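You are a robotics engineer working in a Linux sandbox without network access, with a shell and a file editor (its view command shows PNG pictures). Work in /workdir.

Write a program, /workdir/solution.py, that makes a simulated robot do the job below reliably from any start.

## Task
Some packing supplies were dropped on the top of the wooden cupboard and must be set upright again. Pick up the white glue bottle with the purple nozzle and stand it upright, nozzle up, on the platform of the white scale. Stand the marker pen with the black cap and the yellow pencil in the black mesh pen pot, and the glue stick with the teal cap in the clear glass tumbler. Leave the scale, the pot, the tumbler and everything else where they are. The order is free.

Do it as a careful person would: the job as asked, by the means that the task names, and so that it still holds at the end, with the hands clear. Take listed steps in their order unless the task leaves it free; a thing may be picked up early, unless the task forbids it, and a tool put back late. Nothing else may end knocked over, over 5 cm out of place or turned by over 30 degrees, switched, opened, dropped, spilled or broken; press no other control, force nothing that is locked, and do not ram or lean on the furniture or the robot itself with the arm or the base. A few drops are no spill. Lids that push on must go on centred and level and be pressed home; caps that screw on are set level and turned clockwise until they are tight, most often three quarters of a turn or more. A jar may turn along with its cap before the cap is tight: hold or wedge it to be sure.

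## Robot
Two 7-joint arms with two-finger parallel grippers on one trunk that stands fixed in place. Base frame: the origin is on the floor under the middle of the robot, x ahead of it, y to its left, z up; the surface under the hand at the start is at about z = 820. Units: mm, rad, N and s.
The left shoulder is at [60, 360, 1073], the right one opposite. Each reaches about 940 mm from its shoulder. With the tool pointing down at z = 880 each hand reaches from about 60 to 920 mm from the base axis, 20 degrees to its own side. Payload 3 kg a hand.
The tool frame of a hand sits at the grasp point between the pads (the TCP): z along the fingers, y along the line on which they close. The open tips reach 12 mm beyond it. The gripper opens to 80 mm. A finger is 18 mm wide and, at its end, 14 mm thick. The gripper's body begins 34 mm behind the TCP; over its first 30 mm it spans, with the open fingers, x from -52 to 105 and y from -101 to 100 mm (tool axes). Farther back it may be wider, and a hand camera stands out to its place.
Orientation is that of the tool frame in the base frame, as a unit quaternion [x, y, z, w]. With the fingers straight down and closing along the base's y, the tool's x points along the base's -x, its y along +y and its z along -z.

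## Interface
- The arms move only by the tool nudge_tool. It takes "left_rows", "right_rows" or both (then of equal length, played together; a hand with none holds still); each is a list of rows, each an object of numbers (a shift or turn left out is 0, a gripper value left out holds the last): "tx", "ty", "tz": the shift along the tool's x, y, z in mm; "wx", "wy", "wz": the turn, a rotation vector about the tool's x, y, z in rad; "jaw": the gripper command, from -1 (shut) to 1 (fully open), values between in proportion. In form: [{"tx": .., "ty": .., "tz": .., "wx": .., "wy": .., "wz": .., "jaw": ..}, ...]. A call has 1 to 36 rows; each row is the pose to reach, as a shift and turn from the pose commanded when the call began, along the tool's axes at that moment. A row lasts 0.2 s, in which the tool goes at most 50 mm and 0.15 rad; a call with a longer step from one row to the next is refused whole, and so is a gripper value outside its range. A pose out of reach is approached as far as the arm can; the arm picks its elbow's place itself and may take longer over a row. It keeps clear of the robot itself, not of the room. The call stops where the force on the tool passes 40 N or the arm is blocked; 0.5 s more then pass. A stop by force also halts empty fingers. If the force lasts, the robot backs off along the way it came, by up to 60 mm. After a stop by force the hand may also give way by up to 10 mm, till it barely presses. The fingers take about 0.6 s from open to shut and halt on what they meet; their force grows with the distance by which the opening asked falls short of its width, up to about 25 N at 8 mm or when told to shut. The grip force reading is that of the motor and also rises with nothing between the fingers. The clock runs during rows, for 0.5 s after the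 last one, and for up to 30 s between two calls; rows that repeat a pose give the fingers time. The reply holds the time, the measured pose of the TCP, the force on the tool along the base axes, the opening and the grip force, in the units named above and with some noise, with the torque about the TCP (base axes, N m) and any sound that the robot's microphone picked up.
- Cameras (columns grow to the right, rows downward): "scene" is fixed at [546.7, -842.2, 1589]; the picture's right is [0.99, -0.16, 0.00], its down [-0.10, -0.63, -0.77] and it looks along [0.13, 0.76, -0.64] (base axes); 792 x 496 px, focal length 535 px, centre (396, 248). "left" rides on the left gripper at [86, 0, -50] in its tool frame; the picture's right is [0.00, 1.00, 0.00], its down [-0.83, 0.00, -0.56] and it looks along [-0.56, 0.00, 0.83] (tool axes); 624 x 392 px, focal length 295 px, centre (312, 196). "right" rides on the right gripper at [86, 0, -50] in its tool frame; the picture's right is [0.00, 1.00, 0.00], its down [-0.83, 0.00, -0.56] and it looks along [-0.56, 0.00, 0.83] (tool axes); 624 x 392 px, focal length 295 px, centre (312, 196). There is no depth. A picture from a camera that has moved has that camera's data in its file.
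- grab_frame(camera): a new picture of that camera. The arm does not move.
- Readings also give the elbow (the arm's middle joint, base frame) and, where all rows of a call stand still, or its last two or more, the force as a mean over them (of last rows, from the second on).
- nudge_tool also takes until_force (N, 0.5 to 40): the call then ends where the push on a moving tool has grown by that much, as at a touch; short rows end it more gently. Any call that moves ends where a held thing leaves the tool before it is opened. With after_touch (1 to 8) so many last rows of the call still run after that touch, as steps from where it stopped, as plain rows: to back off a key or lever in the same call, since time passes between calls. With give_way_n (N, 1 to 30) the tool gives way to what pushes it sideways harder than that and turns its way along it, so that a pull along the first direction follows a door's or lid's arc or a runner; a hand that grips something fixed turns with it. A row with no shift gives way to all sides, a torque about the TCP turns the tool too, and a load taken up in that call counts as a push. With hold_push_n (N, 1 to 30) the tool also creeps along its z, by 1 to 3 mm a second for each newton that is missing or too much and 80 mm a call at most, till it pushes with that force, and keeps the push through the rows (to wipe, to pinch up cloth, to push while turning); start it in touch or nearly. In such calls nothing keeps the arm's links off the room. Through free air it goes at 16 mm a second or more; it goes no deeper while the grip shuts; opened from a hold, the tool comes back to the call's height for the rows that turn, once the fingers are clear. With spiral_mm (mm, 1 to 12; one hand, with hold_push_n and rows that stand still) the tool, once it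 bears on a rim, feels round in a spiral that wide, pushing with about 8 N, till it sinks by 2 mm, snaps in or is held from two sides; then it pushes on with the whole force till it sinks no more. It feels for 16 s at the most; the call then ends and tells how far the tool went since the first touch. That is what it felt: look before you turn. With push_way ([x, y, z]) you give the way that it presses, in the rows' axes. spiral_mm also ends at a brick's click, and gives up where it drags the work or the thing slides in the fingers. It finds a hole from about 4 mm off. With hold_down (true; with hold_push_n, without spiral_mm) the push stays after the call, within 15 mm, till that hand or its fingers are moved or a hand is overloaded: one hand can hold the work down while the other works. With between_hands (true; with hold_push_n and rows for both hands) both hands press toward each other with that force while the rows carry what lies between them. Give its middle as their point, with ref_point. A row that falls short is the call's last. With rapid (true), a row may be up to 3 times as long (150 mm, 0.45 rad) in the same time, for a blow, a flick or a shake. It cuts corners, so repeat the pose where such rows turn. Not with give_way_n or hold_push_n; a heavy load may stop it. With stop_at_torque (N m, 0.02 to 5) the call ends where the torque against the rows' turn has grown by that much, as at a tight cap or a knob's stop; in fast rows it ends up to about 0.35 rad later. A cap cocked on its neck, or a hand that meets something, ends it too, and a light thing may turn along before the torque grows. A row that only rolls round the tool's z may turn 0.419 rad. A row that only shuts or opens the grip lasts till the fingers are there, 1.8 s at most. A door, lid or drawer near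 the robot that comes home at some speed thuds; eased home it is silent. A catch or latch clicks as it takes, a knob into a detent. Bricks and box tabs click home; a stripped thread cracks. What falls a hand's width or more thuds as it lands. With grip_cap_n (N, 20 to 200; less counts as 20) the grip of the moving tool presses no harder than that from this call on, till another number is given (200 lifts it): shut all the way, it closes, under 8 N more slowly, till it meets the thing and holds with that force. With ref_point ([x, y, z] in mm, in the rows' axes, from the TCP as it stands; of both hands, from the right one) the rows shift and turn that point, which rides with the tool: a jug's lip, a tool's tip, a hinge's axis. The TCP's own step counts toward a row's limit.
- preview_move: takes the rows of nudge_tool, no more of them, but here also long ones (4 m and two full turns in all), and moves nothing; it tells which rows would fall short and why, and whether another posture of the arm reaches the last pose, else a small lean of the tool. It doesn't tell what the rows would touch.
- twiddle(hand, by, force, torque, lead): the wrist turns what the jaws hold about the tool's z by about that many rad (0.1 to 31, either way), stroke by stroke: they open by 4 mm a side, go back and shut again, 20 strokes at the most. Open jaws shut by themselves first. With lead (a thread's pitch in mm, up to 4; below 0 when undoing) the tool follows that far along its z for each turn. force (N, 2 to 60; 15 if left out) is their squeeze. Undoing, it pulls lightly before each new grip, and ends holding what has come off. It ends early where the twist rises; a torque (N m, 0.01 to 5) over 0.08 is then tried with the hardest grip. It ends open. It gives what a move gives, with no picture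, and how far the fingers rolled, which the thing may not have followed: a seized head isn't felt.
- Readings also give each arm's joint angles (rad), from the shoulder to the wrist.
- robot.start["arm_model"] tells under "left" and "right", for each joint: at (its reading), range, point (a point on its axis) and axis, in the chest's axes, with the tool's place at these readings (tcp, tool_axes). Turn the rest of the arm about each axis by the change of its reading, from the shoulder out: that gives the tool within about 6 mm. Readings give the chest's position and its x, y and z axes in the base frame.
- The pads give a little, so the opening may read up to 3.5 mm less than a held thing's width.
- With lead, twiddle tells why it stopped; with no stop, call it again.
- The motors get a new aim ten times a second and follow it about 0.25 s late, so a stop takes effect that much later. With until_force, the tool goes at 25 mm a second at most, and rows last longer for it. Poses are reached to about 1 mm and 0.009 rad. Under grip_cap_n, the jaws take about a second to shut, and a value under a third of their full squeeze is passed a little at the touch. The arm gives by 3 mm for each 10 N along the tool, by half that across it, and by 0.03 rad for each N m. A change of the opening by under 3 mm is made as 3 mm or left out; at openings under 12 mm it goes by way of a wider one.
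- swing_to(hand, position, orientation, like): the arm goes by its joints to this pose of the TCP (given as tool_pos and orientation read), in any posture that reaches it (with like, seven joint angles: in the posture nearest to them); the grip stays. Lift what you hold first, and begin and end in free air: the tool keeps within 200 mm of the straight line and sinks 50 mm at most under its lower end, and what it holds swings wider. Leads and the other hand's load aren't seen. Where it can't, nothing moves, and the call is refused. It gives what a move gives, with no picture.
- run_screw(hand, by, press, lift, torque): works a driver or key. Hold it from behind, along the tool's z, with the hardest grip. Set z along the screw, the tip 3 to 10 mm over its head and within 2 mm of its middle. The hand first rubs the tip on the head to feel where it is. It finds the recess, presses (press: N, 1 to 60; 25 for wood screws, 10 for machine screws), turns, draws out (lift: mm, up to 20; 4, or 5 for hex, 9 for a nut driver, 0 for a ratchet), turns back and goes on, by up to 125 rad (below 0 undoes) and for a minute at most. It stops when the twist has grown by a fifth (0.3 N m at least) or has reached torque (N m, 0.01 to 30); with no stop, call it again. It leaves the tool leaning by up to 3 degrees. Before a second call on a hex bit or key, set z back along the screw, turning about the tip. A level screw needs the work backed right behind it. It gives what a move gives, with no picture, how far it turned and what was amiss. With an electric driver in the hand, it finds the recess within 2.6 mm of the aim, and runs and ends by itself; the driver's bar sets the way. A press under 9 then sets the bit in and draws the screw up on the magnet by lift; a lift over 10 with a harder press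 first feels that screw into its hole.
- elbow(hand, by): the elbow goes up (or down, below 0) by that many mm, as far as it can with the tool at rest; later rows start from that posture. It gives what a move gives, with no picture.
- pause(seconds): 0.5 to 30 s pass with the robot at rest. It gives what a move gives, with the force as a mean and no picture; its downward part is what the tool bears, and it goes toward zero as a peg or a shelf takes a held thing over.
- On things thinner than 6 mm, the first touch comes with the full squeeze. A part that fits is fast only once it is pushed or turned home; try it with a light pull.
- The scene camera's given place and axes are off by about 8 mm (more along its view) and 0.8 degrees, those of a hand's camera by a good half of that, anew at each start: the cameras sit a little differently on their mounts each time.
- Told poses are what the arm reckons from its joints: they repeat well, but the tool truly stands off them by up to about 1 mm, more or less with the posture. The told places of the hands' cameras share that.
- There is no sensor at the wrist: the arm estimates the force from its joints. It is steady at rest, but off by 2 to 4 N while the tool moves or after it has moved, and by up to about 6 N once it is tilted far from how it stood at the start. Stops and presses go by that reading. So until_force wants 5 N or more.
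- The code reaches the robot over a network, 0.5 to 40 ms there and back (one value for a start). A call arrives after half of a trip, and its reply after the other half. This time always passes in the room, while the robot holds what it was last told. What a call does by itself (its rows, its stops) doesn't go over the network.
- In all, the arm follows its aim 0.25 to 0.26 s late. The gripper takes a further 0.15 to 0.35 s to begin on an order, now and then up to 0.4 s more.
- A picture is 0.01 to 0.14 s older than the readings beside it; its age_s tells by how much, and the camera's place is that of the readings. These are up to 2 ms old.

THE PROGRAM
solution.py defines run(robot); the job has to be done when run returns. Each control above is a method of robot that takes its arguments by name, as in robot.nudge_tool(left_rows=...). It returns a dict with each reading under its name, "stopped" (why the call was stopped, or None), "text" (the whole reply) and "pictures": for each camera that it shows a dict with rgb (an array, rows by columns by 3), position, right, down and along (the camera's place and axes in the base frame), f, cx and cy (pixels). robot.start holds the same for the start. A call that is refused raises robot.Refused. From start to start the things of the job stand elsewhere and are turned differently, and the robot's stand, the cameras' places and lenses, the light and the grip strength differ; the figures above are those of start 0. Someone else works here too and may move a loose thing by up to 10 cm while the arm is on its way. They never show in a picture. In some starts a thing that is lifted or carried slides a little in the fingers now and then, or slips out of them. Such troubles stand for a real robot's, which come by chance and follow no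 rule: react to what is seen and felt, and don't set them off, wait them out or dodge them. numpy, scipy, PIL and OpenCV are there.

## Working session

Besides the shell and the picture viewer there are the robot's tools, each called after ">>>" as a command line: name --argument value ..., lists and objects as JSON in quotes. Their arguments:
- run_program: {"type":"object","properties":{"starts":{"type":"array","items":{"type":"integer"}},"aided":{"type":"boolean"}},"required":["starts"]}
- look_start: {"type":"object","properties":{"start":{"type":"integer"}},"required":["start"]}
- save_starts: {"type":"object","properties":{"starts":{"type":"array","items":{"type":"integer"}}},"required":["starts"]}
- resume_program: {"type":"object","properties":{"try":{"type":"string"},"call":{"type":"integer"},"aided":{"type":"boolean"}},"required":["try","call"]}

Start 0 reads:
t: 0.0
left_tool_pos: [617.5, 298.2, 1156.5]
left_orientation: [0.0, 1.0, 0.0, 0.0]
left_contact_force: [0.0, 0.0, 0.0]
left_wrist_torque: [0.0, 0.0, 0.0]
left_width: 80.0
left_grip_force: 0.1
left_joint angles: [0.03, -0.005, 0.08, 1.854, 0.0, 1.293, 0.11]
left_elbow: [141.0, 350.9, 1388.8]
right_tool_pos: [556.7, -185.9, 1158.9]
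right_orientation: [0.0, 1.0, 0.0, 0.0]
right_contact_force: [0.0, 0.0, 0.0]
right_wrist_torque: [0.0, 0.0, 0.0]
right_width: 80.0
right_grip_force: 0.0
right_joint angles: [0.23, -0.112, 0.101, 1.972, 0.012, 1.281, 0.328]
right_elbow: [103.0, -341.1, 1395.8]
chest position: [0.0, 0.1, 1072.9]
chest axes: [[1.0, 0.0, 0.0], [0.0, 1.0, 0.0], [0.0, 0.0, 1.0]]
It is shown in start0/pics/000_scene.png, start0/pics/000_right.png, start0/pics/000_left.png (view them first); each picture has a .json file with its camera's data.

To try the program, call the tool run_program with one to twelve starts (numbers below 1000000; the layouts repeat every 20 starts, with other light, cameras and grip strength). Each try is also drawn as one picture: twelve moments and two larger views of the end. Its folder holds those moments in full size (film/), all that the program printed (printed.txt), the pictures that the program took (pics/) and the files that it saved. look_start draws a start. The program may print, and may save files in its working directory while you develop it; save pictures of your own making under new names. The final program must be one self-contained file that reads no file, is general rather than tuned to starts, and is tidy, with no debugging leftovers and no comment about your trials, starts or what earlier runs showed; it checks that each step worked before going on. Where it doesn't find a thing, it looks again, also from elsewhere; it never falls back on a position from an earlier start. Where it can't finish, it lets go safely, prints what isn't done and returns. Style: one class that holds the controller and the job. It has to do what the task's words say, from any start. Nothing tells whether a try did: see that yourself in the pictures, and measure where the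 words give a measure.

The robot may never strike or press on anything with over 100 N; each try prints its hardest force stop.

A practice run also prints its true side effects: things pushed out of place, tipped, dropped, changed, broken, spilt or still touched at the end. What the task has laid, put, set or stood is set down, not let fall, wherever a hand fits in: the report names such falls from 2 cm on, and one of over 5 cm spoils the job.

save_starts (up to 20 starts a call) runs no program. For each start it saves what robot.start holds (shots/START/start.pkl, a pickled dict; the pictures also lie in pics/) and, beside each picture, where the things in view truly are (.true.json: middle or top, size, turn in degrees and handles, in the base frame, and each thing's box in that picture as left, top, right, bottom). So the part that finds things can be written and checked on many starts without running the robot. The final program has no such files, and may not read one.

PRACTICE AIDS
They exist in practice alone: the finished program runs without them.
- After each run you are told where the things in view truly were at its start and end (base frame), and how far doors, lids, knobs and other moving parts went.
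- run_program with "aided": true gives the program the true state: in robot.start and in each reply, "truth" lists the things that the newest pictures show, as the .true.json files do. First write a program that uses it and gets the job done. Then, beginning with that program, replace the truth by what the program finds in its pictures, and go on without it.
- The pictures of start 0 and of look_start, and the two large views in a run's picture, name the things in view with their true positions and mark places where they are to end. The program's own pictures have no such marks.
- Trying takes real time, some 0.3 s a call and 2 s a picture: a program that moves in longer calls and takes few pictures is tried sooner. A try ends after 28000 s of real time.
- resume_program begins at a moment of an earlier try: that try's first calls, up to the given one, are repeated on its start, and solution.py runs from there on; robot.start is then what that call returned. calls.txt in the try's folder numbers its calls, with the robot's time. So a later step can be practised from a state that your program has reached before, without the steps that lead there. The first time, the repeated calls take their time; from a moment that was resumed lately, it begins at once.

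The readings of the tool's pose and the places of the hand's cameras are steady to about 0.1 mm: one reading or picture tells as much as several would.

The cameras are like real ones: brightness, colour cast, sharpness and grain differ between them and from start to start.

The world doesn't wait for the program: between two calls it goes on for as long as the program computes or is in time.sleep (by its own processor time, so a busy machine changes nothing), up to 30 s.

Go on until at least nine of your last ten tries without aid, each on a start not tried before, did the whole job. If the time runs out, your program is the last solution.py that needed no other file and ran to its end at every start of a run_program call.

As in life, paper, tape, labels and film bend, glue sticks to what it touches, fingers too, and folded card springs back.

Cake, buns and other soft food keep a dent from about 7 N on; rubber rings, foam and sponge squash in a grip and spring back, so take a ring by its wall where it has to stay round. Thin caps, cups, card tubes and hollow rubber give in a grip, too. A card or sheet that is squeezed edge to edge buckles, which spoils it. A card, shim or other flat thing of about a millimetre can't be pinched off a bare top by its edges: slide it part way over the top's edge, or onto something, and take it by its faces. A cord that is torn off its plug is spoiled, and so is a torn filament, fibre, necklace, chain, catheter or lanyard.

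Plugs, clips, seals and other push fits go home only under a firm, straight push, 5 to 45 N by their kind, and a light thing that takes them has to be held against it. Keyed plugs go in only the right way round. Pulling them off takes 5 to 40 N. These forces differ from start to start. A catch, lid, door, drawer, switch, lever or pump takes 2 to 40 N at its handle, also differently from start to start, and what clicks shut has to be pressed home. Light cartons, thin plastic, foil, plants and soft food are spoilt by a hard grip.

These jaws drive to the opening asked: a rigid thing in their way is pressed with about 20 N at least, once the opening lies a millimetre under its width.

```bash
cd /workdir; ls -laR . | head -50; cat start0/pics/*.json; nproc; free -g; python3 -c "import cv2, numpy, scipy; print(cv2.__version__, numpy.__version__, scipy.__version__)"; pip list 2>/dev/null
```

```text
.:
total 16
drwxr-xr-x  4 agent agent 4096 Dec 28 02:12 .
drwxr-xr-x 22 root  root  4096 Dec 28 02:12 ..
drwxr-xr-x  2 agent agent 4096 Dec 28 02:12 pics
drwxr-xr-x  3 agent agent 4096 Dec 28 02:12 start0

./pics:
total 8
drwxr-xr-x 2 agent agent 4096 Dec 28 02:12 .
drwxr-xr-x 4 agent agent 4096 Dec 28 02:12 ..

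./start0:
total 12
drwxr-xr-x 3 agent agent 4096 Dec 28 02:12 .
drwxr-xr-x 4 agent agent 4096 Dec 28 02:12 ..
drwxr-xr-x 2 agent agent 4096 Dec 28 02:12 pics

./start0/pics:
total 1316
drwxr-xr-x 2 agent agent   4096 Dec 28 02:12 .
drwxr-xr-x 3 agent agent   4096 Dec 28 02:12 ..
-rw-r--r-- 1 agent agent    194 Jan  1  1970 000_left.json
-rw-r--r-- 1 agent agent 373438 Jan  1  1970 000_left.png
-rw-r--r-- 1 agent agent    195 Jan  1  1970 000_right.json
-rw-r--r-- 1 agent agent 354115 Jan  1  1970 000_right.png
-rw-r--r-- 1 agent agent    196 Jan  1  1970 000_scene.json
-rw-r--r-- 1 agent agent 593905 Jan  1  1970 000_scene.png
{"position": [532.1, 298.9, 1207.2], "right": [-0.0014, 1.0, -0.0004], "down": [0.8262, 0.0014, 0.5635], "along": [0.5635, 0.0005, -0.8262], "f": 294.6, "cx": 312.0, "cy": 196.0, "age_s": 0.028}{"position": [470.8, -185.2, 1209.4], "right": [-0.0018, 1.0, -0.0005], "down": [0.8261, 0.0018, 0.5636], "along": [0.5636, 0.0006, -0.8261], "f": 294.6, "cx": 312.0, "cy": 196.0, "age_s": 0.032}{"position": [546.7, -842.2, 1589.0], "right": [0.9867, -0.1625, 0.0], "down": [-0.1032, -0.6267, -0.7724], "along": [0.1255, 0.7621, -0.6352], "f": 534.6, "cx": 396.0, "cy": 248.0, "age_s": 0.03}2
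               total        used        free      shared  buff/cache   available
Mem:               3           0           3           0           0           3
Swap:              0           0           0
4.12.0 2.3.5 1.16.1
```

View /workdir/start0/pics/000_scene.png

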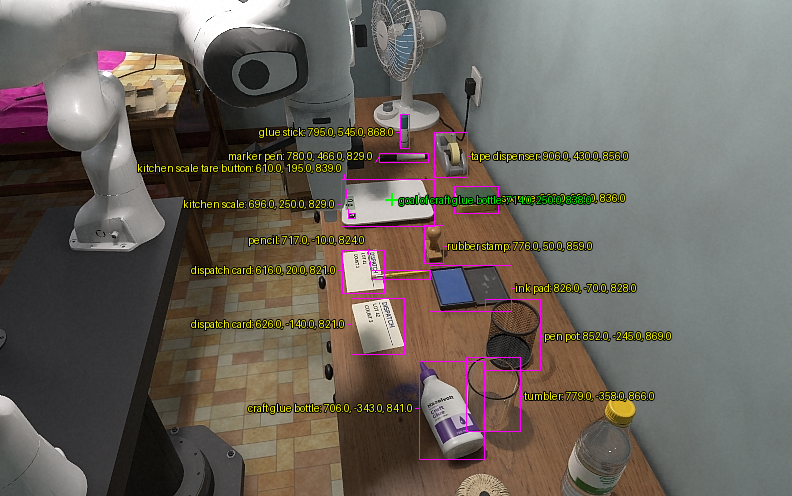

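View /workdir/start0/pics/000_right.png

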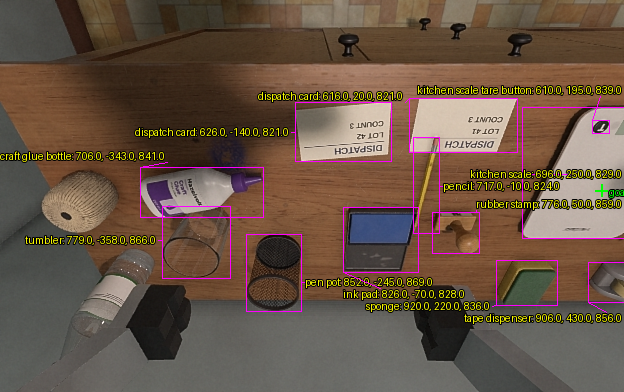

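View /workdir/start0/pics/000_left.png

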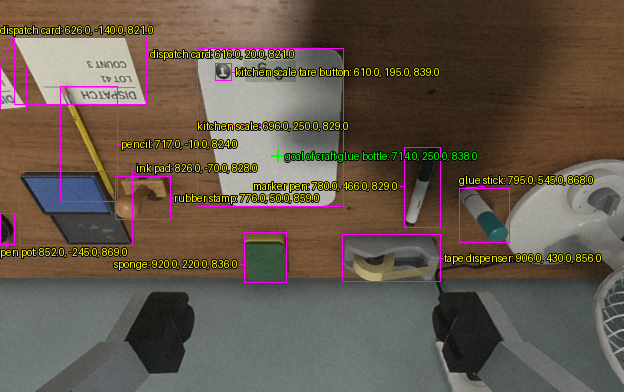

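>>> save_starts --starts '[0,1,2,3,4,5,6,7,8,9,10,11,12,13,14,15,16,17,18,19]'

```text
shots/0: start.pkl, pics/000_scene.true.json, pics/000_right.true.json, pics/000_left.true.json
shots/1: start.pkl, pics/000_scene.true.json, pics/000_right.true.json, pics/000_left.true.json
shots/2: start.pkl, pics/000_scene.true.json, pics/000_right.true.json, pics/000_left.true.json
shots/3: start.pkl, pics/000_scene.true.json, pics/000_right.true.json, pics/000_left.true.json
shots/4: start.pkl, pics/000_scene.true.json, pics/000_right.true.json, pics/000_left.true.json
shots/5: start.pkl, pics/000_scene.true.json, pics/000_right.true.json, pics/000_left.true.json
shots/6: start.pkl, pics/000_scene.true.json, pics/000_right.true.json, pics/000_left.true.json
shots/7: start.pkl, pics/000_scene.true.json, pics/000_right.true.json, pics/000_left.true.json
shots/8: start.pkl, pics/000_scene.true.json, pics/000_right.true.json, pics/000_left.true.json
shots/9: start.pkl, pics/000_scene.true.json, pics/000_right.true.json, pics/000_left.true.json
shots/10: start.pkl, pics/000_scene.true.json, pics/000_right.true.json, pics/000_left.true.json
shots/11: start.pkl, pics/000_scene.true.json, pics/000_right.true.json, pics/000_left.true.json
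shots/12: start.pkl, pics/000_scene.true.json, pics/000_right.true.json, pics/000_left.true.json
shots/13: start.pkl, pics/000_scene.true.json, pics/000_right.true.json, pics/000_left.true.json
shots/14: start.pkl, pics/000_scene.true.json, pics/000_right.true.json, pics/000_left.true.json
shots/15: start.pkl, pics/000_scene.true.json, pics/000_right.true.json, pics/000_left.true.json
shots/16: start.pkl, pics/000_scene.true.json, pics/000_right.true.json, pics/000_left.true.json
shots/17: start.pkl, pics/000_scene.true.json, pics/000_right.true.json, pics/000_left.true.json
shots/18: start.pkl, pics/000_scene.true.json, pics/000_right.true.json, pics/000_left.true.json
shots/19: start.pkl, pics/000_scene.true.json, pics/000_right.true.json, pics/000_left.true.json
```

```bash
cd /workdir; ls -la shots/0 shots/0/pics; cat shots/0/pics/000_scene.true.json; python3 -c "
import pickle
d=pickle.load(open('shots/0/start.pkl','rb'))
for k,v in d.items():
    if k=='pictures':
        for c,p in v.items(): print(c,{a:(b.shape if a=='rgb' else b) for a,b in p.items()})
    else: print(k,repr(v))
"; python3 --version; python3 -m pip list 2>/dev/null; which gcc g++ cc
```

```text
shots/0:
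total 2604
drwxr-xr-x  3 agent agent    4096 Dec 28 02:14 .
drwxr-xr-x 22 agent agent    4096 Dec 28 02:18 ..
drwxr-xr-x  2 agent agent    4096 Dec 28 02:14 pics
-rw-r--r--  1 agent agent 2650807 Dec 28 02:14 start.pkl

shots/0/pics:
total 1328
drwxr-xr-x 2 agent agent   4096 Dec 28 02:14 .
drwxr-xr-x 3 agent agent   4096 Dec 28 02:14 ..
-rw-r--r-- 1 agent agent    194 Jan  1  1970 000_left.json
-rw-r--r-- 1 agent agent 375124 Jan  1  1970 000_left.png
-rw-r--r-- 1 agent agent   2554 Jan  1  1970 000_left.true.json
-rw-r--r-- 1 agent agent    195 Jan  1  1970 000_right.json
-rw-r--r-- 1 agent agent 348816 Jan  1  1970 000_right.png
-rw-r--r-- 1 agent agent   2568 Jan  1  1970 000_right.true.json
-rw-r--r-- 1 agent agent    196 Jan  1  1970 000_scene.json
-rw-r--r-- 1 agent agent 594689 Jan  1  1970 000_scene.png
-rw-r--r-- 1 agent agent   2627 Jan  1  1970 000_scene.true.json
{"time_s": 0.0, "things": [{"name": "craft glue bottle", "centre": [706.0, -343.0, 841.0], "size": [66.0, 42.0, 175.0], "yaw": 11.0, "tilt": 90, "foot_top_z": [818.0, 863.0], "box": [419, 361, 484, 459]}, {"name": "kitchen scale pan", "top": [714.0, 250.0, 838.0], "size": [146.0, 140.0], "yaw": -90.0}, {"name": "glue stick", "centre": [795.0, 545.0, 868.0], "size": [25.0, 24.0, 97.0], "yaw": 78.0, "tilt": 0, "foot_top_z": [820.0, 917.0], "box": [400, 114, 409, 148]}, {"name": "tumbler", "centre": [779.0, -358.0, 866.0], "size": [80.0, 78.0, 92.0], "yaw": -104.0, "tilt": 0, "foot_top_z": [820.0, 912.0], "box": [466, 357, 520, 431]}, {"name": "pencil", "centre": [717.0, -10.0, 824.0], "size": [172.0, 8.0, 8.0], "yaw": 0.0, "tilt": 1, "foot_top_z": [820.0, 829.0], "box": [371, 270, 430, 279]}, {"name": "pen pot", "centre": [852.0, -245.0, 869.0], "size": [80.0, 80.0, 98.0], "yaw": 160.0, "tilt": 0, "foot_top_z":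 [820.0, 918.0], "box": [485, 299, 540, 370]}, {"name": "marker pen", "centre": [780.0, 466.0, 829.0], "size": [135.0, 20.0, 18.0], "yaw": 178.0, "tilt": 0, "foot_top_z": [820.0, 838.0], "box": [379, 153, 428, 162]}, {"name": "kitchen scale tare button", "centre": [610.0, 195.0, 839.0], "handles": [[610.0, 195.0, 841.0]], "moves": "slides", "axis": [0.0, 0.0, -1.0], "now": -0.0, "shut_open": [0.0, 2.0], "box": [348, 213, 355, 218]}, {"name": "kitchen scale", "centre": [696.0, 250.0, 829.0], "size": [170.0, 220.0, 18.0], "yaw": -90.0, "tilt": 0, "foot_top_z": [820.0, 838.0], "box": [341, 179, 434, 226]}, {"name": "dispatch card", "centre": [626.0, -140.0, 821.0], "size": [127.0, 76.0, 1.0], "yaw": -85.0, "tilt": 0, "foot_top_z": [820.0, 821.0], "box": [351, 298, 404, 354]}, {"name": "dispatch card", "centre": [616.0, 20.0, 821.0], "size": [127.0, 76.0, 1.0], "yaw": -90.0, "tilt": 0, "foot_top_z": [820.0, 821.0], "box": [342, 250, 384, 293]}, {"name": "rubber stamp", "centre": [776.0, 50.0, 859.0], "size": [62.0, 32.0, 78.0], "yaw": -90.0, "tilt": 0, "foot_top_z": [820.0, 898.0], "handles": [[776.0, 50.0, 881.0]], "box": [424, 225, 443, 263]}, {"name": "ink pad", "centre": [826.0, -70.0, 828.0], "size": [110.0, 144.0, 16.0], "yaw": -90.0, "tilt": 0, "foot_top_z": [820.0, 836.0], "box": [429, 265, 511, 311]}, {"name": "sponge", "centre": [920.0, 220.0, 836.0], "corners": [[965.0, 250.0, 823.0], [875.0, 250.0, 823.0], [875.0, 190.0, 823.0], [965.0, 190.0, 849.0]], "top_z": 852.0, "box": [454, 186, 498, 213]}, {"name": "tape dispenser", "centre": [906.0, 430.0, 856.0], "size": [150.0, 58.0, 72.0], "yaw": -90.0, "tilt": 0, "foot_top_z": [820.0, 892.0], "box": [434, 132, 467, 177]}]}stopped None
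text 't: 0.0\nleft_tool_pos: [617.5, 298.2, 1156.5]\nleft_orientation: [0.0, 1.0, 0.0, 0.0]\nleft_contact_force: [0.0, 0.0, 0.0]\nleft_wrist_torque: [0.0, 0.0, 0.0]\nleft_width: 80.0\nleft_grip_force: 0.1\nleft_joint angles: [0.03, -0.005, 0.08, 1.854, 0.0, 1.293, 0.11]\nleft_elbow: [141.0, 350.9, 1388.8]\nright_tool_pos: [556.7, -185.9, 1158.9]\nright_orientation: [0.0, 1.0, 0.0, 0.0]\nright_contact_force: [0.0, 0.0, 0.0]\nright_wrist_torque: [0.0, 0.0, 0.0]\nright_width: 80.0\nright_grip_force: 0.0\nright_joint angles: [0.23, -0.112, 0.101, 1.972, 0.012, 1.281, 0.328]\nright_elbow: [103.0, -341.1, 1395.8]\nchest position: [0.0, 0.1, 1072.9]\nchest axes: [[1.0, 0.0, 0.0], [0.0, 1.0, 0.0], [0.0, 0.0, 1.0]]'
t 0.0
left_tool_pos [617.5, 298.2, 1156.5]
left_orientation [0.0, 1.0, 0.0, 0.0]
left_contact_force [0.0, 0.0, 0.0]
left_wrist_torque [0.0, 0.0, 0.0]
left_width 80.0
left_grip_force 0.1
left_joint angles [0.03, -0.005, 0.08, 1.854, 0.0, 1.293, 0.11]
left_elbow [141.0, 350.9, 1388.8]
right_tool_pos [556.7, -185.9, 1158.9]
right_orientation [0.0, 1.0, 0.0, 0.0]
right_contact_force [0.0, 0.0, 0.0]
right_wrist_torque [0.0, 0.0, 0.0]
right_width 80.0
right_grip_force 0.0
right_joint angles [0.23, -0.112, 0.101, 1.972, 0.012, 1.281, 0.328]
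right_elbow [103.0, -341.1, 1395.8]
chest position [0.0, 0.1, 1072.9]
chest axes [[1.0, 0.0, 0.0], [0.0, 1.0, 0.0], [0.0, 0.0, 1.0]]
scene {'position': array([ 546.7, -842.2, 1589. ]), 'right': array([ 0.9867, -0.1625,  0.    ]), 'down': array([-0.1032, -0.6267, -0.7724]), 'along': array([ 0.1255,  0.7621, -0.6352]), 'f': 534.6, 'cx': 396.0, 'cy': 248.0, 'age_s': 0.03, 'rgb': (496, 792, 3)}
right {'position': array([ 470.8, -185.2, 1209.4]), 'right': array([-1.8e-03,  1.0e+00, -5.0e-04]), 'down': array([0.8261, 0.0018, 0.5636]), 'along': array([ 5.636e-01,  6.000e-04, -8.261e-01]), 'f': 294.6, 'cx': 312.0, 'cy': 196.0, 'age_s': 0.032, 'rgb': (392, 624, 3)}
left {'position': array([ 532.1,  298.9, 1207.2]), 'right': array([-1.4e-03,  1.0e+00, -4.0e-04]), 'down': array([0.8262, 0.0014, 0.5635]), 'along': array([ 5.635e-01,  5.000e-04, -8.262e-01]), 'f': 294.6, 'cx': 312.0, 'cy': 196.0, 'age_s': 0.028, 'rgb': (392, 624, 3)}
arm_model {'left': {'at': [0.03019, -0.00471, 0.08046, 1.85302, 0.00035, 1.29311, 0.11048], 'range': [[-2.86234, 2.86234], [-1.72788, 1.72788], [-2.86234, 2.86234], [0.10472, 3.03687], [-2.86234, 2.86234], [-0.57596, 3.12414], [-3.64774, 2.07694]], 'point': [[60.0, 360.0, 0.0], [60.0, 360.0, 0.0], [58.5, 360.0, 316.0], [140.5, 350.9, 316.4], [530.0, 307.7, 290.5], [530.0, 307.7, 290.5], [617.5, 298.0, 183.5]], 'axis': [[0.0, 0.0, -1.0], [0.0302, 0.9995, 0.0], [0.0046, -0.0001, -1.0], [0.1104, 0.9939, 0.0004], [-0.9558, 0.106, 0.2741], [0.1103, 0.9939, 0.0], [-0.0001, 0.0, 1.0]], 'slides': [False, False, False, False, False, False, False], 'tcp': [617.5, 298.0, 83.5], 'tool_axes': [[-1.0, 0.0, -0.0001], [0.0, 1.0, 0.0], [0.0001, 0.0, -1.0]]}, 'right': {'at': [0.23003, -0.1124, 0.10175, 1.97135, 0.01187, 1.28194, 0.3276], 'range': [[-2.86234, 2.86234], [-1.72788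, 1.72788], [-2.86234, 2.86234], [0.10472, 3.03687], [-2.86234, 2.86234], [-0.57596, 3.12414], [-3.64774, 2.07694]], 'point': [[60.0, -360.0, 0.0], [60.0, -360.0, 0.0], [25.5, -368.1, 314.0], [103.0, -341.3, 323.2], [473.4, -214.4, 293.0], [473.4, -214.4, 293.0], [556.8, -186.0, 186.0]], 'axis': [[0.0, 0.0, 1.0], [-0.228, 0.9737, 0.0], [-0.1093, -0.0256, 0.9937], [-0.325, 0.9456, -0.0114], [0.9076, 0.3085, -0.2847], [-0.3219, 0.9468, -0.0001], [0.0003, 0.0, -1.0]], 'slides': [False, False, False, False, False, False, False], 'tcp': [556.8, -186.0, 86.0], 'tool_axes': [[-1.0, -0.0001, -0.0003], [-0.0001, 1.0, 0.0], [0.0003, 0.0, -1.0]]}}
Python 3.13.15which: no gcc in (/usr/local/sbin:/usr/local/bin:/usr/sbin:/usr/bin:/sbin:/bin)
which: no g++ in (/usr/local/sbin:/usr/local/bin:/usr/sbin:/usr/bin:/sbin:/bin)
which: no cc in (/usr/local/sbin:/usr/local/bin:/usr/sbin:/usr/bin:/sbin:/bin)
```

```bash
cd /workdir; mkdir -p dev view; cat > dev/common.py <<'E'
import pickle, json, numpy as np, cv2, glob
def load(s):
    return pickle.load(open(f'/workdir/shots/{s}/start.pkl','rb'))
def truth(s):
    out={}
    for c in ('scene','left','right'):
        for t in json.load(open(f'/workdir/shots/{s}/pics/000_{c}.true.json'))['things']:
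            out.setdefault(t['name'],t)
    return out
E
cd dev; python3 -c "
from common import *
for s in range(20):
    d=load(s);T=truth(s)
    print('---',s,d['left_tool_pos'],d['right_tool_pos'],d['chest position'],d['pictures']['scene']['position'],d['pictures']['scene']['f'],d['pictures']['left']['f'])
    for n in ['craft glue bottle','glue stick','marker pen','pencil','pen pot','tumbler','kitchen scale']:
        t=T.get(n)
        print('  ',n,t and (t['centre'],t['size'],t['yaw'],t['tilt'],t['foot_top_z']))
    print('   others',[k for k in T if k not in ['craft glue bottle','glue stick','marker pen','pencil','pen pot','tumbler','kitchen scale','kitchen scale pan','kitchen scale tare button']])
"
python3 -c "
from common import *
for k in range(5):
    ims=[load(s)['pictures']['scene']['rgb'] for s in range(4*k,4*k+4)]
    im=np.vstack([np.hstack(ims[:2]),np.hstack(ims[2:])])
    cv2.imwrite(f'../view/scene{k}.png',im[...,::-1])
"
```

```text
--- 0 [617.5, 298.2, 1156.5] [556.7, -185.9, 1158.9] [0.0, 0.1, 1072.9] [ 546.7 -842.2 1589. ] 534.6 294.6
   craft glue bottle ([706.0, -343.0, 841.0], [66.0, 42.0, 175.0], 11.0, 90, [818.0, 863.0])
   glue stick ([795.0, 545.0, 868.0], [25.0, 24.0, 97.0], 78.0, 0, [820.0, 917.0])
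   marker pen ([780.0, 466.0, 829.0], [135.0, 20.0, 18.0], 178.0, 0, [820.0, 838.0])
   pencil ([717.0, -10.0, 824.0], [172.0, 8.0, 8.0], 0.0, 1, [820.0, 829.0])
   pen pot ([852.0, -245.0, 869.0], [80.0, 80.0, 98.0], 160.0, 0, [820.0, 918.0])
   tumbler ([779.0, -358.0, 866.0], [80.0, 78.0, 92.0], -104.0, 0, [820.0, 912.0])
   kitchen scale ([696.0, 250.0, 829.0], [170.0, 220.0, 18.0], -90.0, 0, [820.0, 838.0])
   others ['dispatch card', 'rubber stamp', 'ink pad', 'sponge', 'tape dispenser']
--- 1 [526.7, 243.9, 1223.5] [537.0, -190.3, 1201.8] [0.0, 0.0, 1073.0] [ 641.7 -772.5 1653.9] 489.2 294.6
   craft glue bottle ([744.0, -362.0, 841.0], [66.0, 42.0, 175.0], -19.0, 90, [818.0, 863.0])
   glue stick ([670.0, 480.0, 868.0], [25.0, 24.0, 97.0], 87.0, 0, [820.0, 917.0])
   marker pen ([573.0, 416.0, 829.0], [135.0, 20.0, 18.0], 51.0, 0, [820.0, 838.0])
   pencil ([717.0, -10.0, 824.0], [172.0, 8.0, 8.0], 0.0, 1, [820.0, 829.0])
   pen pot ([693.0, -265.0, 869.0], [80.0, 80.0, 98.0], -51.0, 0, [820.0, 918.0])
   tumbler ([855.0, -294.0, 866.0], [80.0, 78.0, 92.0], 74.0, 0, [820.0, 912.0])
   kitchen scale ([696.0, 250.0, 829.0], [170.0, 220.0, 18.0], -90.0, 0, [820.0, 838.0])
   others ['dispatch card']
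--- 2 [550.5, 297.8, 1183.9] [562.9, -203.7, 1154.6] [0.1, 0.1, 1072.7] [ 511.2 1195.4 2325.7] 671.7 294.6
   craft glue bottle ([643.0, -387.0, 841.0], [66.0, 42.0, 175.0], -174.0, 90, [818.0, 863.0])
   glue stick ([729.0, 509.0, 868.0], [25.0, 24.0, 97.0], -143.0, 0, [820.0, 917.0])
   marker pen ([642.0, 478.0, 829.0], [135.0, 20.0, 18.0], 49.0, 0, [820.0, 838.0])
   pencil ([717.0, -10.0, 824.0], [172.0, 8.0, 8.0], 0.0, 1, [820.0, 829.0])
   pen pot ([782.0, -211.0, 869.0], [80.0, 80.0, 98.0], -11.0, 0, [820.0, 918.0])
   tumbler ([757.0, -384.0, 866.0], [80.0, 78.0, 92.0], 131.0, 0, [820.0, 912.0])
   kitchen scale ([696.0, 250.0, 829.0], [170.0, 220.0, 18.0], -90.0, 0, [820.0, 838.0])
   others ['dispatch card', 'ink pad']
--- 3 [578.1, 389.2, 1155.0] [609.5, -125.8, 1237.5] [0.1, -0.1, 1073.0] [ 793.9 -567.3 1784.6] 452.4 294.6
   craft glue bottle ([818.0, -259.0, 841.0], [66.0, 42.0, 175.0], 2.0, 90, [818.0, 863.0])
   glue stick ([902.0, 507.0, 868.0], [25.0, 24.0, 97.0], -60.0, 0, [820.0, 917.0])
   marker pen ([700.0, 511.0, 829.0], [135.0, 20.0, 18.0], 27.0, 0, [820.0, 838.0])
   pencil ([817.0, 90.0, 824.0], [172.0, 8.0, 8.0], 0.0, 1, [820.0, 829.0])
   pen pot ([862.0, -153.0, 869.0], [80.0, 80.0, 98.0], 86.0, 0, [820.0, 918.0])
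   tumbler ([960.0, -265.0, 866.0], [80.0, 78.0, 92.0], -60.0, 0, [820.0, 912.0])
   kitchen scale ([796.0, 350.0, 829.0], [170.0, 220.0, 18.0], -90.0, 0, [820.0, 838.0])
   others ['dispatch card']
--- 4 [505.5, 265.8, 1213.0] [605.2, -167.0, 1150.4] [-0.1, 0.2, 1073.0] [ 663.3 1366.4 2327.9] 656.1 294.6
   craft glue bottle ([709.0, -302.0, 841.0], [66.0, 42.0, 175.0], 7.0, 90, [818.0, 863.0])
   glue stick ([603.0, 483.0, 868.0], [25.0, 24.0, 97.0], 117.0, 0, [820.0, 917.0])
   marker pen ([594.0, 604.0, 829.0], [135.0, 20.0, 18.0], 96.0, 0, [820.0, 838.0])
   pencil ([717.0, 40.0, 824.0], [172.0, 8.0, 8.0], 0.0, 1, [820.0, 829.0])
   pen pot ([934.0, -250.0, 869.0], [80.0, 80.0, 98.0], 2.0, 0, [820.0, 918.0])
   tumbler ([784.0, -280.0, 866.0], [80.0, 78.0, 92.0], 31.0, 0, [820.0, 912.0])
   kitchen scale ([696.0, 300.0, 829.0], [170.0, 220.0, 18.0], -90.0, 0, [820.0, 838.0])
   others ['dispatch card', 'ink pad', 'lid', 'rubber stamp', 'ball of twine']
--- 5 [585.7, 153.2, 1238.8] [509.7, -222.5, 1152.5] [0.1, 0.1, 1072.9] [ 670.5 -887.6 1583.3] 505.2 294.6
   craft glue bottle ([770.0, -398.0, 841.0], [66.0, 42.0, 175.0], -4.0, 90, [818.0, 863.0])
   glue stick ([926.0, 257.0, 868.0], [25.0, 24.0, 97.0], -37.0, 0, [820.0, 917.0])
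   marker pen ([641.0, 553.0, 829.0], [135.0, 20.0, 18.0], -145.0, 0, [820.0, 838.0])
   pencil ([767.0, -60.0, 824.0], [172.0, 8.0, 8.0], 0.0, 1, [820.0, 829.0])
   pen pot ([836.0, -346.0, 869.0], [80.0, 80.0, 98.0], -118.0, 0, [820.0, 918.0])
   tumbler ([950.0, -390.0, 866.0], [80.0, 78.0, 92.0], 65.0, 0, [820.0, 912.0])
   kitchen scale ([746.0, 200.0, 829.0], [170.0, 220.0, 18.0], -90.0, 0, [820.0, 838.0])
   others ['dispatch card']
--- 6 [642.9, 251.7, 1182.4] [563.7, -248.8, 1159.4] [-0.1, -0.0, 1073.0] [ 795.  -594.7 1884.7] 463.0 294.6
   craft glue bottle ([705.0, -348.0, 841.0], [66.0, 42.0, 175.0], 8.0, 90, [818.0, 863.0])
   glue stick ([617.0, 594.0, 868.0], [25.0, 24.0, 97.0], 161.0, 0, [820.0, 917.0])
   marker pen ([762.0, 425.0, 829.0], [135.0, 20.0, 18.0], 109.0, 0, [820.0, 838.0])
   pencil ([717.0, -10.0, 824.0], [172.0, 8.0, 8.0], 0.0, 1, [820.0, 829.0])
   pen pot ([797.0, -382.0, 869.0], [80.0, 80.0, 98.0], -75.0, 0, [820.0, 918.0])
   tumbler ([928.0, -392.0, 866.0], [80.0, 78.0, 92.0], 132.0, 0, [820.0, 912.0])
   kitchen scale ([696.0, 250.0, 829.0], [170.0, 220.0, 18.0], -90.0, 0, [820.0, 838.0])
   others ['dispatch card', 'rubber stamp', 'lid', 'ball of twine', 'sponge']
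--- 7 [566.2, 322.7, 1207.5] [586.6, -140.4, 1187.0] [-0.1, 0.2, 1072.9] [ 723.9  990.2 1515.5] 428.6 294.6
   craft glue bottle ([790.0, -258.0, 841.0], [66.0, 42.0, 175.0], -17.0, 90, [818.0, 863.0])
   glue stick ([897.0, 550.0, 868.0], [25.0, 24.0, 97.0], 65.0, 0, [820.0, 917.0])
   marker pen ([670.0, 574.0, 829.0], [135.0, 20.0, 18.0], 144.0, 0, [820.0, 838.0])
   pencil ([767.0, 90.0, 824.0], [172.0, 8.0, 8.0], 0.0, 1, [820.0, 829.0])
   pen pot ([740.0, -180.0, 869.0], [80.0, 80.0, 98.0], 77.0, 0, [820.0, 918.0])
   tumbler ([936.0, -217.0, 866.0], [80.0, 78.0, 92.0], -43.0, 0, [820.0, 912.0])
   kitchen scale ([746.0, 350.0, 829.0], [170.0, 220.0, 18.0], -90.0, 0, [820.0, 838.0])
   others ['dispatch card']
--- 8 [637.9, 284.1, 1134.0] [515.6, -196.2, 1221.3] [-0.1, -0.1, 1073.0] [ 104.9 -647.9 1509. ] 617.7 294.6
   craft glue bottle ([746.0, -308.0, 841.0], [66.0, 42.0, 175.0], -25.0, 90, [818.0, 863.0])
   glue stick ([773.0, 466.0, 868.0], [25.0, 24.0, 97.0], -89.0, 0, [820.0, 917.0])
   marker pen ([624.0, 460.0, 829.0], [135.0, 20.0, 18.0], 7.0, 0, [820.0, 838.0])
   pencil ([717.0, 40.0, 824.0], [172.0, 8.0, 8.0], 0.0, 1, [820.0, 829.0])
   pen pot ([840.0, -228.0, 869.0], [80.0, 80.0, 98.0], 123.0, 0, [820.0, 918.0])
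   tumbler ([678.0, -276.0, 866.0], [80.0, 78.0, 92.0], -40.0, 0, [820.0, 912.0])
   kitchen scale ([696.0, 300.0, 829.0], [170.0, 220.0, 18.0], -90.0, 0, [820.0, 838.0])
   others ['rubber stamp', 'dispatch card', 'sponge', 'tape dispenser']
--- 9 [519.0, 225.5, 1178.3] [517.5, -220.0, 1221.6] [0.1, 0.1, 1073.1] [ 639.5 -547.3 1881.8] 412.8 294.6
   craft glue bottle ([768.0, -307.0, 841.0], [66.0, 42.0, 175.0], 3.0, 90, [818.0, 863.0])
   glue stick ([897.0, 593.0, 868.0], [25.0, 24.0, 97.0], 71.0, 0, [820.0, 917.0])
   marker pen ([805.0, 470.0, 829.0], [135.0, 20.0, 18.0], -176.0, 0, [820.0, 838.0])
   pencil ([767.0, 40.0, 824.0], [172.0, 8.0, 8.0], 0.0, 1, [820.0, 829.0])
   pen pot ([765.0, -164.0, 869.0], [80.0, 80.0, 98.0], 89.0, 0, [820.0, 918.0])
   tumbler ([961.0, -271.0, 866.0], [80.0, 78.0, 92.0], 74.0, 0, [820.0, 912.0])
   kitchen scale ([746.0, 300.0, 829.0], [170.0, 220.0, 18.0], -90.0, 0, [820.0, 838.0])
   others ['dispatch card']
--- 10 [589.7, 325.3, 1170.7] [557.7, -167.8, 1150.1] [-0.1, 0.1, 1073.1] [ 839.9 -753.2 1614.8] 522.8 294.6
   craft glue bottle ([722.0, -379.0, 905.0], [66.0, 42.0, 175.0], 2.0, 29, [817.0, 992.0])
   glue stick ([630.0, 692.0, 868.0], [25.0, 24.0, 97.0], -41.0, 0, [820.0, 917.0])
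   marker pen ([632.0, 554.0, 829.0], [135.0, 20.0, 18.0], 22.0, 0, [820.0, 838.0])
   pencil ([717.0, 40.0, 824.0], [172.0, 8.0, 8.0], 0.0, 1, [820.0, 829.0])
   pen pot ([752.0, -173.0, 869.0], [80.0, 80.0, 98.0], -166.0, 0, [820.0, 918.0])
   tumbler ([718.0, -315.0, 866.0], [80.0, 78.0, 92.0], -22.0, 0, [820.0, 912.0])
   kitchen scale ([696.0, 300.0, 829.0], [170.0, 220.0, 18.0], -90.0, 0, [820.0, 838.0])
   others ['dispatch card', 'ink pad', 'rubber stamp', 'lid']
--- 11 [499.1, 281.8, 1147.4] [612.0, -158.6, 1149.5] [0.0, 0.1, 1073.0] [ 649.7 1187.9 1676.3] 634.3 294.6
   craft glue bottle ([720.0, -292.0, 895.0], [66.0, 42.0, 175.0], 5.0, 44, [817.0, 974.0])
   glue stick ([793.0, 493.0, 868.0], [25.0, 24.0, 97.0], -103.0, 0, [820.0, 917.0])
   marker pen ([549.0, 442.0, 829.0], [135.0, 20.0, 18.0], -90.0, 0, [820.0, 838.0])
   pencil ([717.0, 90.0, 824.0], [172.0, 8.0, 8.0], 0.0, 1, [820.0, 829.0])
   pen pot ([838.0, -226.0, 869.0], [80.0, 80.0, 98.0], -107.0, 0, [820.0, 918.0])
   tumbler ([714.0, -218.0, 866.0], [80.0, 78.0, 92.0], 130.0, 0, [820.0, 912.0])
   kitchen scale ([696.0, 350.0, 829.0], [170.0, 220.0, 18.0], -90.0, 0, [820.0, 838.0])
   others ['dispatch card', 'lid', 'ball of twine', 'ink pad', 'rubber stamp', 'water bottle']
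--- 12 [575.8, 330.6, 1164.8] [546.1, -184.4, 1159.2] [-0.2, 0.1, 1073.0] [ 766.8 -808.4 1590.8] 533.9 294.6
   craft glue bottle ([734.0, -424.0, 906.0], [66.0, 42.0, 175.0], -9.0, 28, [816.0, 995.0])
   glue stick ([666.0, 460.0, 868.0], [25.0, 24.0, 97.0], -99.0, 0, [820.0, 917.0])
   marker pen ([562.0, 471.0, 829.0], [135.0, 20.0, 18.0], -105.0, 0, [820.0, 838.0])
   pencil ([717.0, -10.0, 824.0], [172.0, 8.0, 8.0], 0.0, 1, [820.0, 829.0])
   pen pot ([865.0, -187.0, 869.0], [80.0, 80.0, 98.0], 76.0, 0, [820.0, 918.0])
   tumbler ([727.0, -361.0, 866.0], [80.0, 78.0, 92.0], 134.0, 0, [820.0, 912.0])
   kitchen scale ([696.0, 250.0, 829.0], [170.0, 220.0, 18.0], -90.0, 0, [820.0, 838.0])
   others ['dispatch card', 'ink pad']
--- 13 [603.2, 204.4, 1130.2] [462.8, -281.9, 1136.1] [-0.1, 0.0, 1073.0] [ 819.5 -906.  1593.5] 521.4 294.6
   craft glue bottle ([716.0, -456.0, 841.0], [66.0, 42.0, 175.0], 10.0, 90, [818.0, 863.0])
   glue stick ([582.0, 446.0, 868.0], [25.0, 24.0, 97.0], -73.0, 0, [820.0, 917.0])
   marker pen ([612.0, 387.0, 829.0], [135.0, 20.0, 18.0], -164.0, 0, [820.0, 838.0])
   pencil ([717.0, -110.0, 824.0], [172.0, 8.0, 8.0], 0.0, 1, [820.0, 829.0])
   pen pot ([940.0, -332.0, 869.0], [80.0, 80.0, 98.0], -40.0, 0, [820.0, 918.0])
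   tumbler ([767.0, -402.0, 866.0], [80.0, 78.0, 92.0], -112.0, 0, [820.0, 912.0])
   kitchen scale ([696.0, 150.0, 829.0], [170.0, 220.0, 18.0], -90.0, 0, [820.0, 838.0])
   others ['dispatch card', 'rubber stamp', 'tape dispenser', 'sponge']
--- 14 [482.0, 194.2, 1232.4] [646.0, -224.4, 1216.5] [-0.1, -0.0, 1073.0] [ 665.3  741.6 1771.9] 381.1 294.6
   craft glue bottle ([718.0, -359.0, 841.0], [66.0, 42.0, 175.0], 2.0, 90, [818.0, 863.0])
   glue stick ([966.0, 374.0, 868.0], [25.0, 24.0, 97.0], 57.0, 0, [820.0, 917.0])
   marker pen ([620.0, 507.0, 829.0], [135.0, 20.0, 18.0], 142.0, 0, [820.0, 838.0])
   pencil ([717.0, -10.0, 824.0], [172.0, 8.0, 8.0], 0.0, 1, [820.0, 829.0])
   pen pot ([820.0, -192.0, 869.0], [80.0, 80.0, 98.0], 64.0, 0, [820.0, 918.0])
   tumbler ([789.0, -321.0, 866.0], [80.0, 78.0, 92.0], -15.0, 0, [820.0, 912.0])
   kitchen scale None
   others ['dispatch card', 'lid']
--- 15 [521.9, 102.0, 1158.1] [468.6, -265.3, 1138.3] [-0.0, -0.1, 1073.0] [ 638.5  876.4 1711. ] 387.4 294.6
   craft glue bottle ([718.0, -459.0, 841.0], [66.0, 42.0, 175.0], 2.0, 90, [818.0, 863.0])
   glue stick ([844.0, 225.0, 868.0], [25.0, 24.0, 97.0], -97.0, 0, [820.0, 917.0])
   marker pen ([608.0, 566.0, 829.0], [135.0, 20.0, 18.0], -158.0, 0, [820.0, 838.0])
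   pencil ([717.0, -110.0, 824.0], [172.0, 8.0, 8.0], 0.0, 1, [820.0, 829.0])
   pen pot ([939.0, -397.0, 869.0], [80.0, 80.0, 98.0], -173.0, 0, [820.0, 918.0])
   tumbler ([777.0, -417.0, 866.0], [80.0, 78.0, 92.0], -79.0, 0, [820.0, 912.0])
   kitchen scale ([696.0, 150.0, 829.0], [170.0, 220.0, 18.0], -90.0, 0, [820.0, 838.0])
   others ['dispatch card', 'rubber stamp']
--- 16 [334.7, 30.2, 1159.6] [547.9, -403.6, 1160.1] [-0.1, -0.1, 1073.1] [   5.7 -774.8 1563. ] 596.5 294.6
   craft glue bottle ([718.0, -559.0, 841.0], [66.0, 42.0, 175.0], 2.0, 90, [818.0, 863.0])
   glue stick ([965.0, 288.0, 868.0], [25.0, 24.0, 97.0], -107.0, 0, [820.0, 917.0])
   marker pen ([642.0, 348.0, 829.0], [135.0, 20.0, 18.0], 65.0, 0, [820.0, 838.0])
   pencil ([717.0, -210.0, 824.0], [172.0, 8.0, 8.0], 0.0, 1, [820.0, 829.0])
   pen pot ([780.0, -475.0, 869.0], [80.0, 80.0, 98.0], 73.0, 0, [820.0, 918.0])
   tumbler ([627.0, -542.0, 866.0], [80.0, 78.0, 92.0], 91.0, 0, [820.0, 912.0])
   kitchen scale None
   others ['dispatch card', 'ink pad']
--- 17 [561.4, 219.8, 1175.6] [600.7, -260.6, 1198.7] [0.2, -0.1, 1073.0] [ 783.3 -637.6 1828.3] 446.5 294.6
   craft glue bottle ([718.0, -359.0, 841.0], [66.0, 42.0, 175.0], 2.0, 90, [818.0, 863.0])
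   glue stick ([897.0, 284.0, 868.0], [25.0, 24.0, 97.0], -34.0, 0, [820.0, 917.0])
   marker pen ([658.0, 489.0, 829.0], [135.0, 20.0, 18.0], 129.0, 0, [820.0, 838.0])
   pencil ([717.0, -10.0, 824.0], [172.0, 8.0, 8.0], 0.0, 1, [820.0, 829.0])
   pen pot ([633.0, -256.0, 869.0], [80.0, 80.0, 98.0], 164.0, 0, [820.0, 918.0])
   tumbler ([953.0, -340.0, 866.0], [80.0, 78.0, 92.0], -135.0, 0, [820.0, 912.0])
   kitchen scale ([696.0, 250.0, 829.0], [170.0, 220.0, 18.0], -90.0, 0, [820.0, 838.0])
   others ['dispatch card', 'lid', 'rubber stamp', 'ball of twine']
--- 18 [612.9, 308.8, 1216.9] [618.3, -194.4, 1151.0] [0.1, -0.0, 1073.1] [ 284.1 -703.1 1654.6] 600.8 294.6
   craft glue bottle ([718.0, -359.0, 841.0], [66.0, 42.0, 175.0], 2.0, 90, [818.0, 863.0])
   glue stick ([635.0, 545.0, 868.0], [25.0, 24.0, 97.0], 39.0, 0, [820.0, 917.0])
   marker pen ([655.0, 419.0, 829.0], [135.0, 20.0, 18.0], -150.0, 0, [820.0, 838.0])
   pencil ([717.0, -10.0, 824.0], [172.0, 8.0, 8.0], 0.0, 1, [820.0, 829.0])
   pen pot ([883.0, -213.0, 869.0], [80.0, 80.0, 98.0], -88.0, 0, [820.0, 918.0])
   tumbler ([922.0, -388.0, 866.0], [80.0, 78.0, 92.0], 125.0, 0, [820.0, 912.0])
   kitchen scale ([696.0, 250.0, 829.0], [170.0, 220.0, 18.0], -90.0, 0, [820.0, 838.0])
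   others ['dispatch card', 'ink pad', 'rubber stamp', 'lid']
--- 19 [499.5, 211.5, 1189.3] [590.7, -266.2, 1129.7] [-0.1, 0.0, 1073.0] [ 693.2  815.3 1620. ] 399.2 294.6
   craft glue bottle ([840.0, -356.0, 841.0], [66.0, 42.0, 175.0], -17.0, 90, [818.0, 863.0])
   glue stick ([662.0, 453.0, 868.0], [25.0, 24.0, 97.0], -74.0, 0, [820.0, 917.0])
   marker pen ([768.0, 454.0, 829.0], [135.0, 20.0, 18.0], 77.0, 0, [820.0, 838.0])
   pencil ([817.0, -10.0, 824.0], [172.0, 8.0, 8.0], 0.0, 1, [820.0, 829.0])
   pen pot ([920.0, -253.0, 869.0], [80.0, 80.0, 98.0], 93.0, 0, [820.0, 918.0])
   tumbler ([773.0, -307.0, 866.0], [80.0, 78.0, 92.0], -77.0, 0, [820.0, 912.0])
   kitchen scale None
   others ['dispatch card', 'ball of twine']
```

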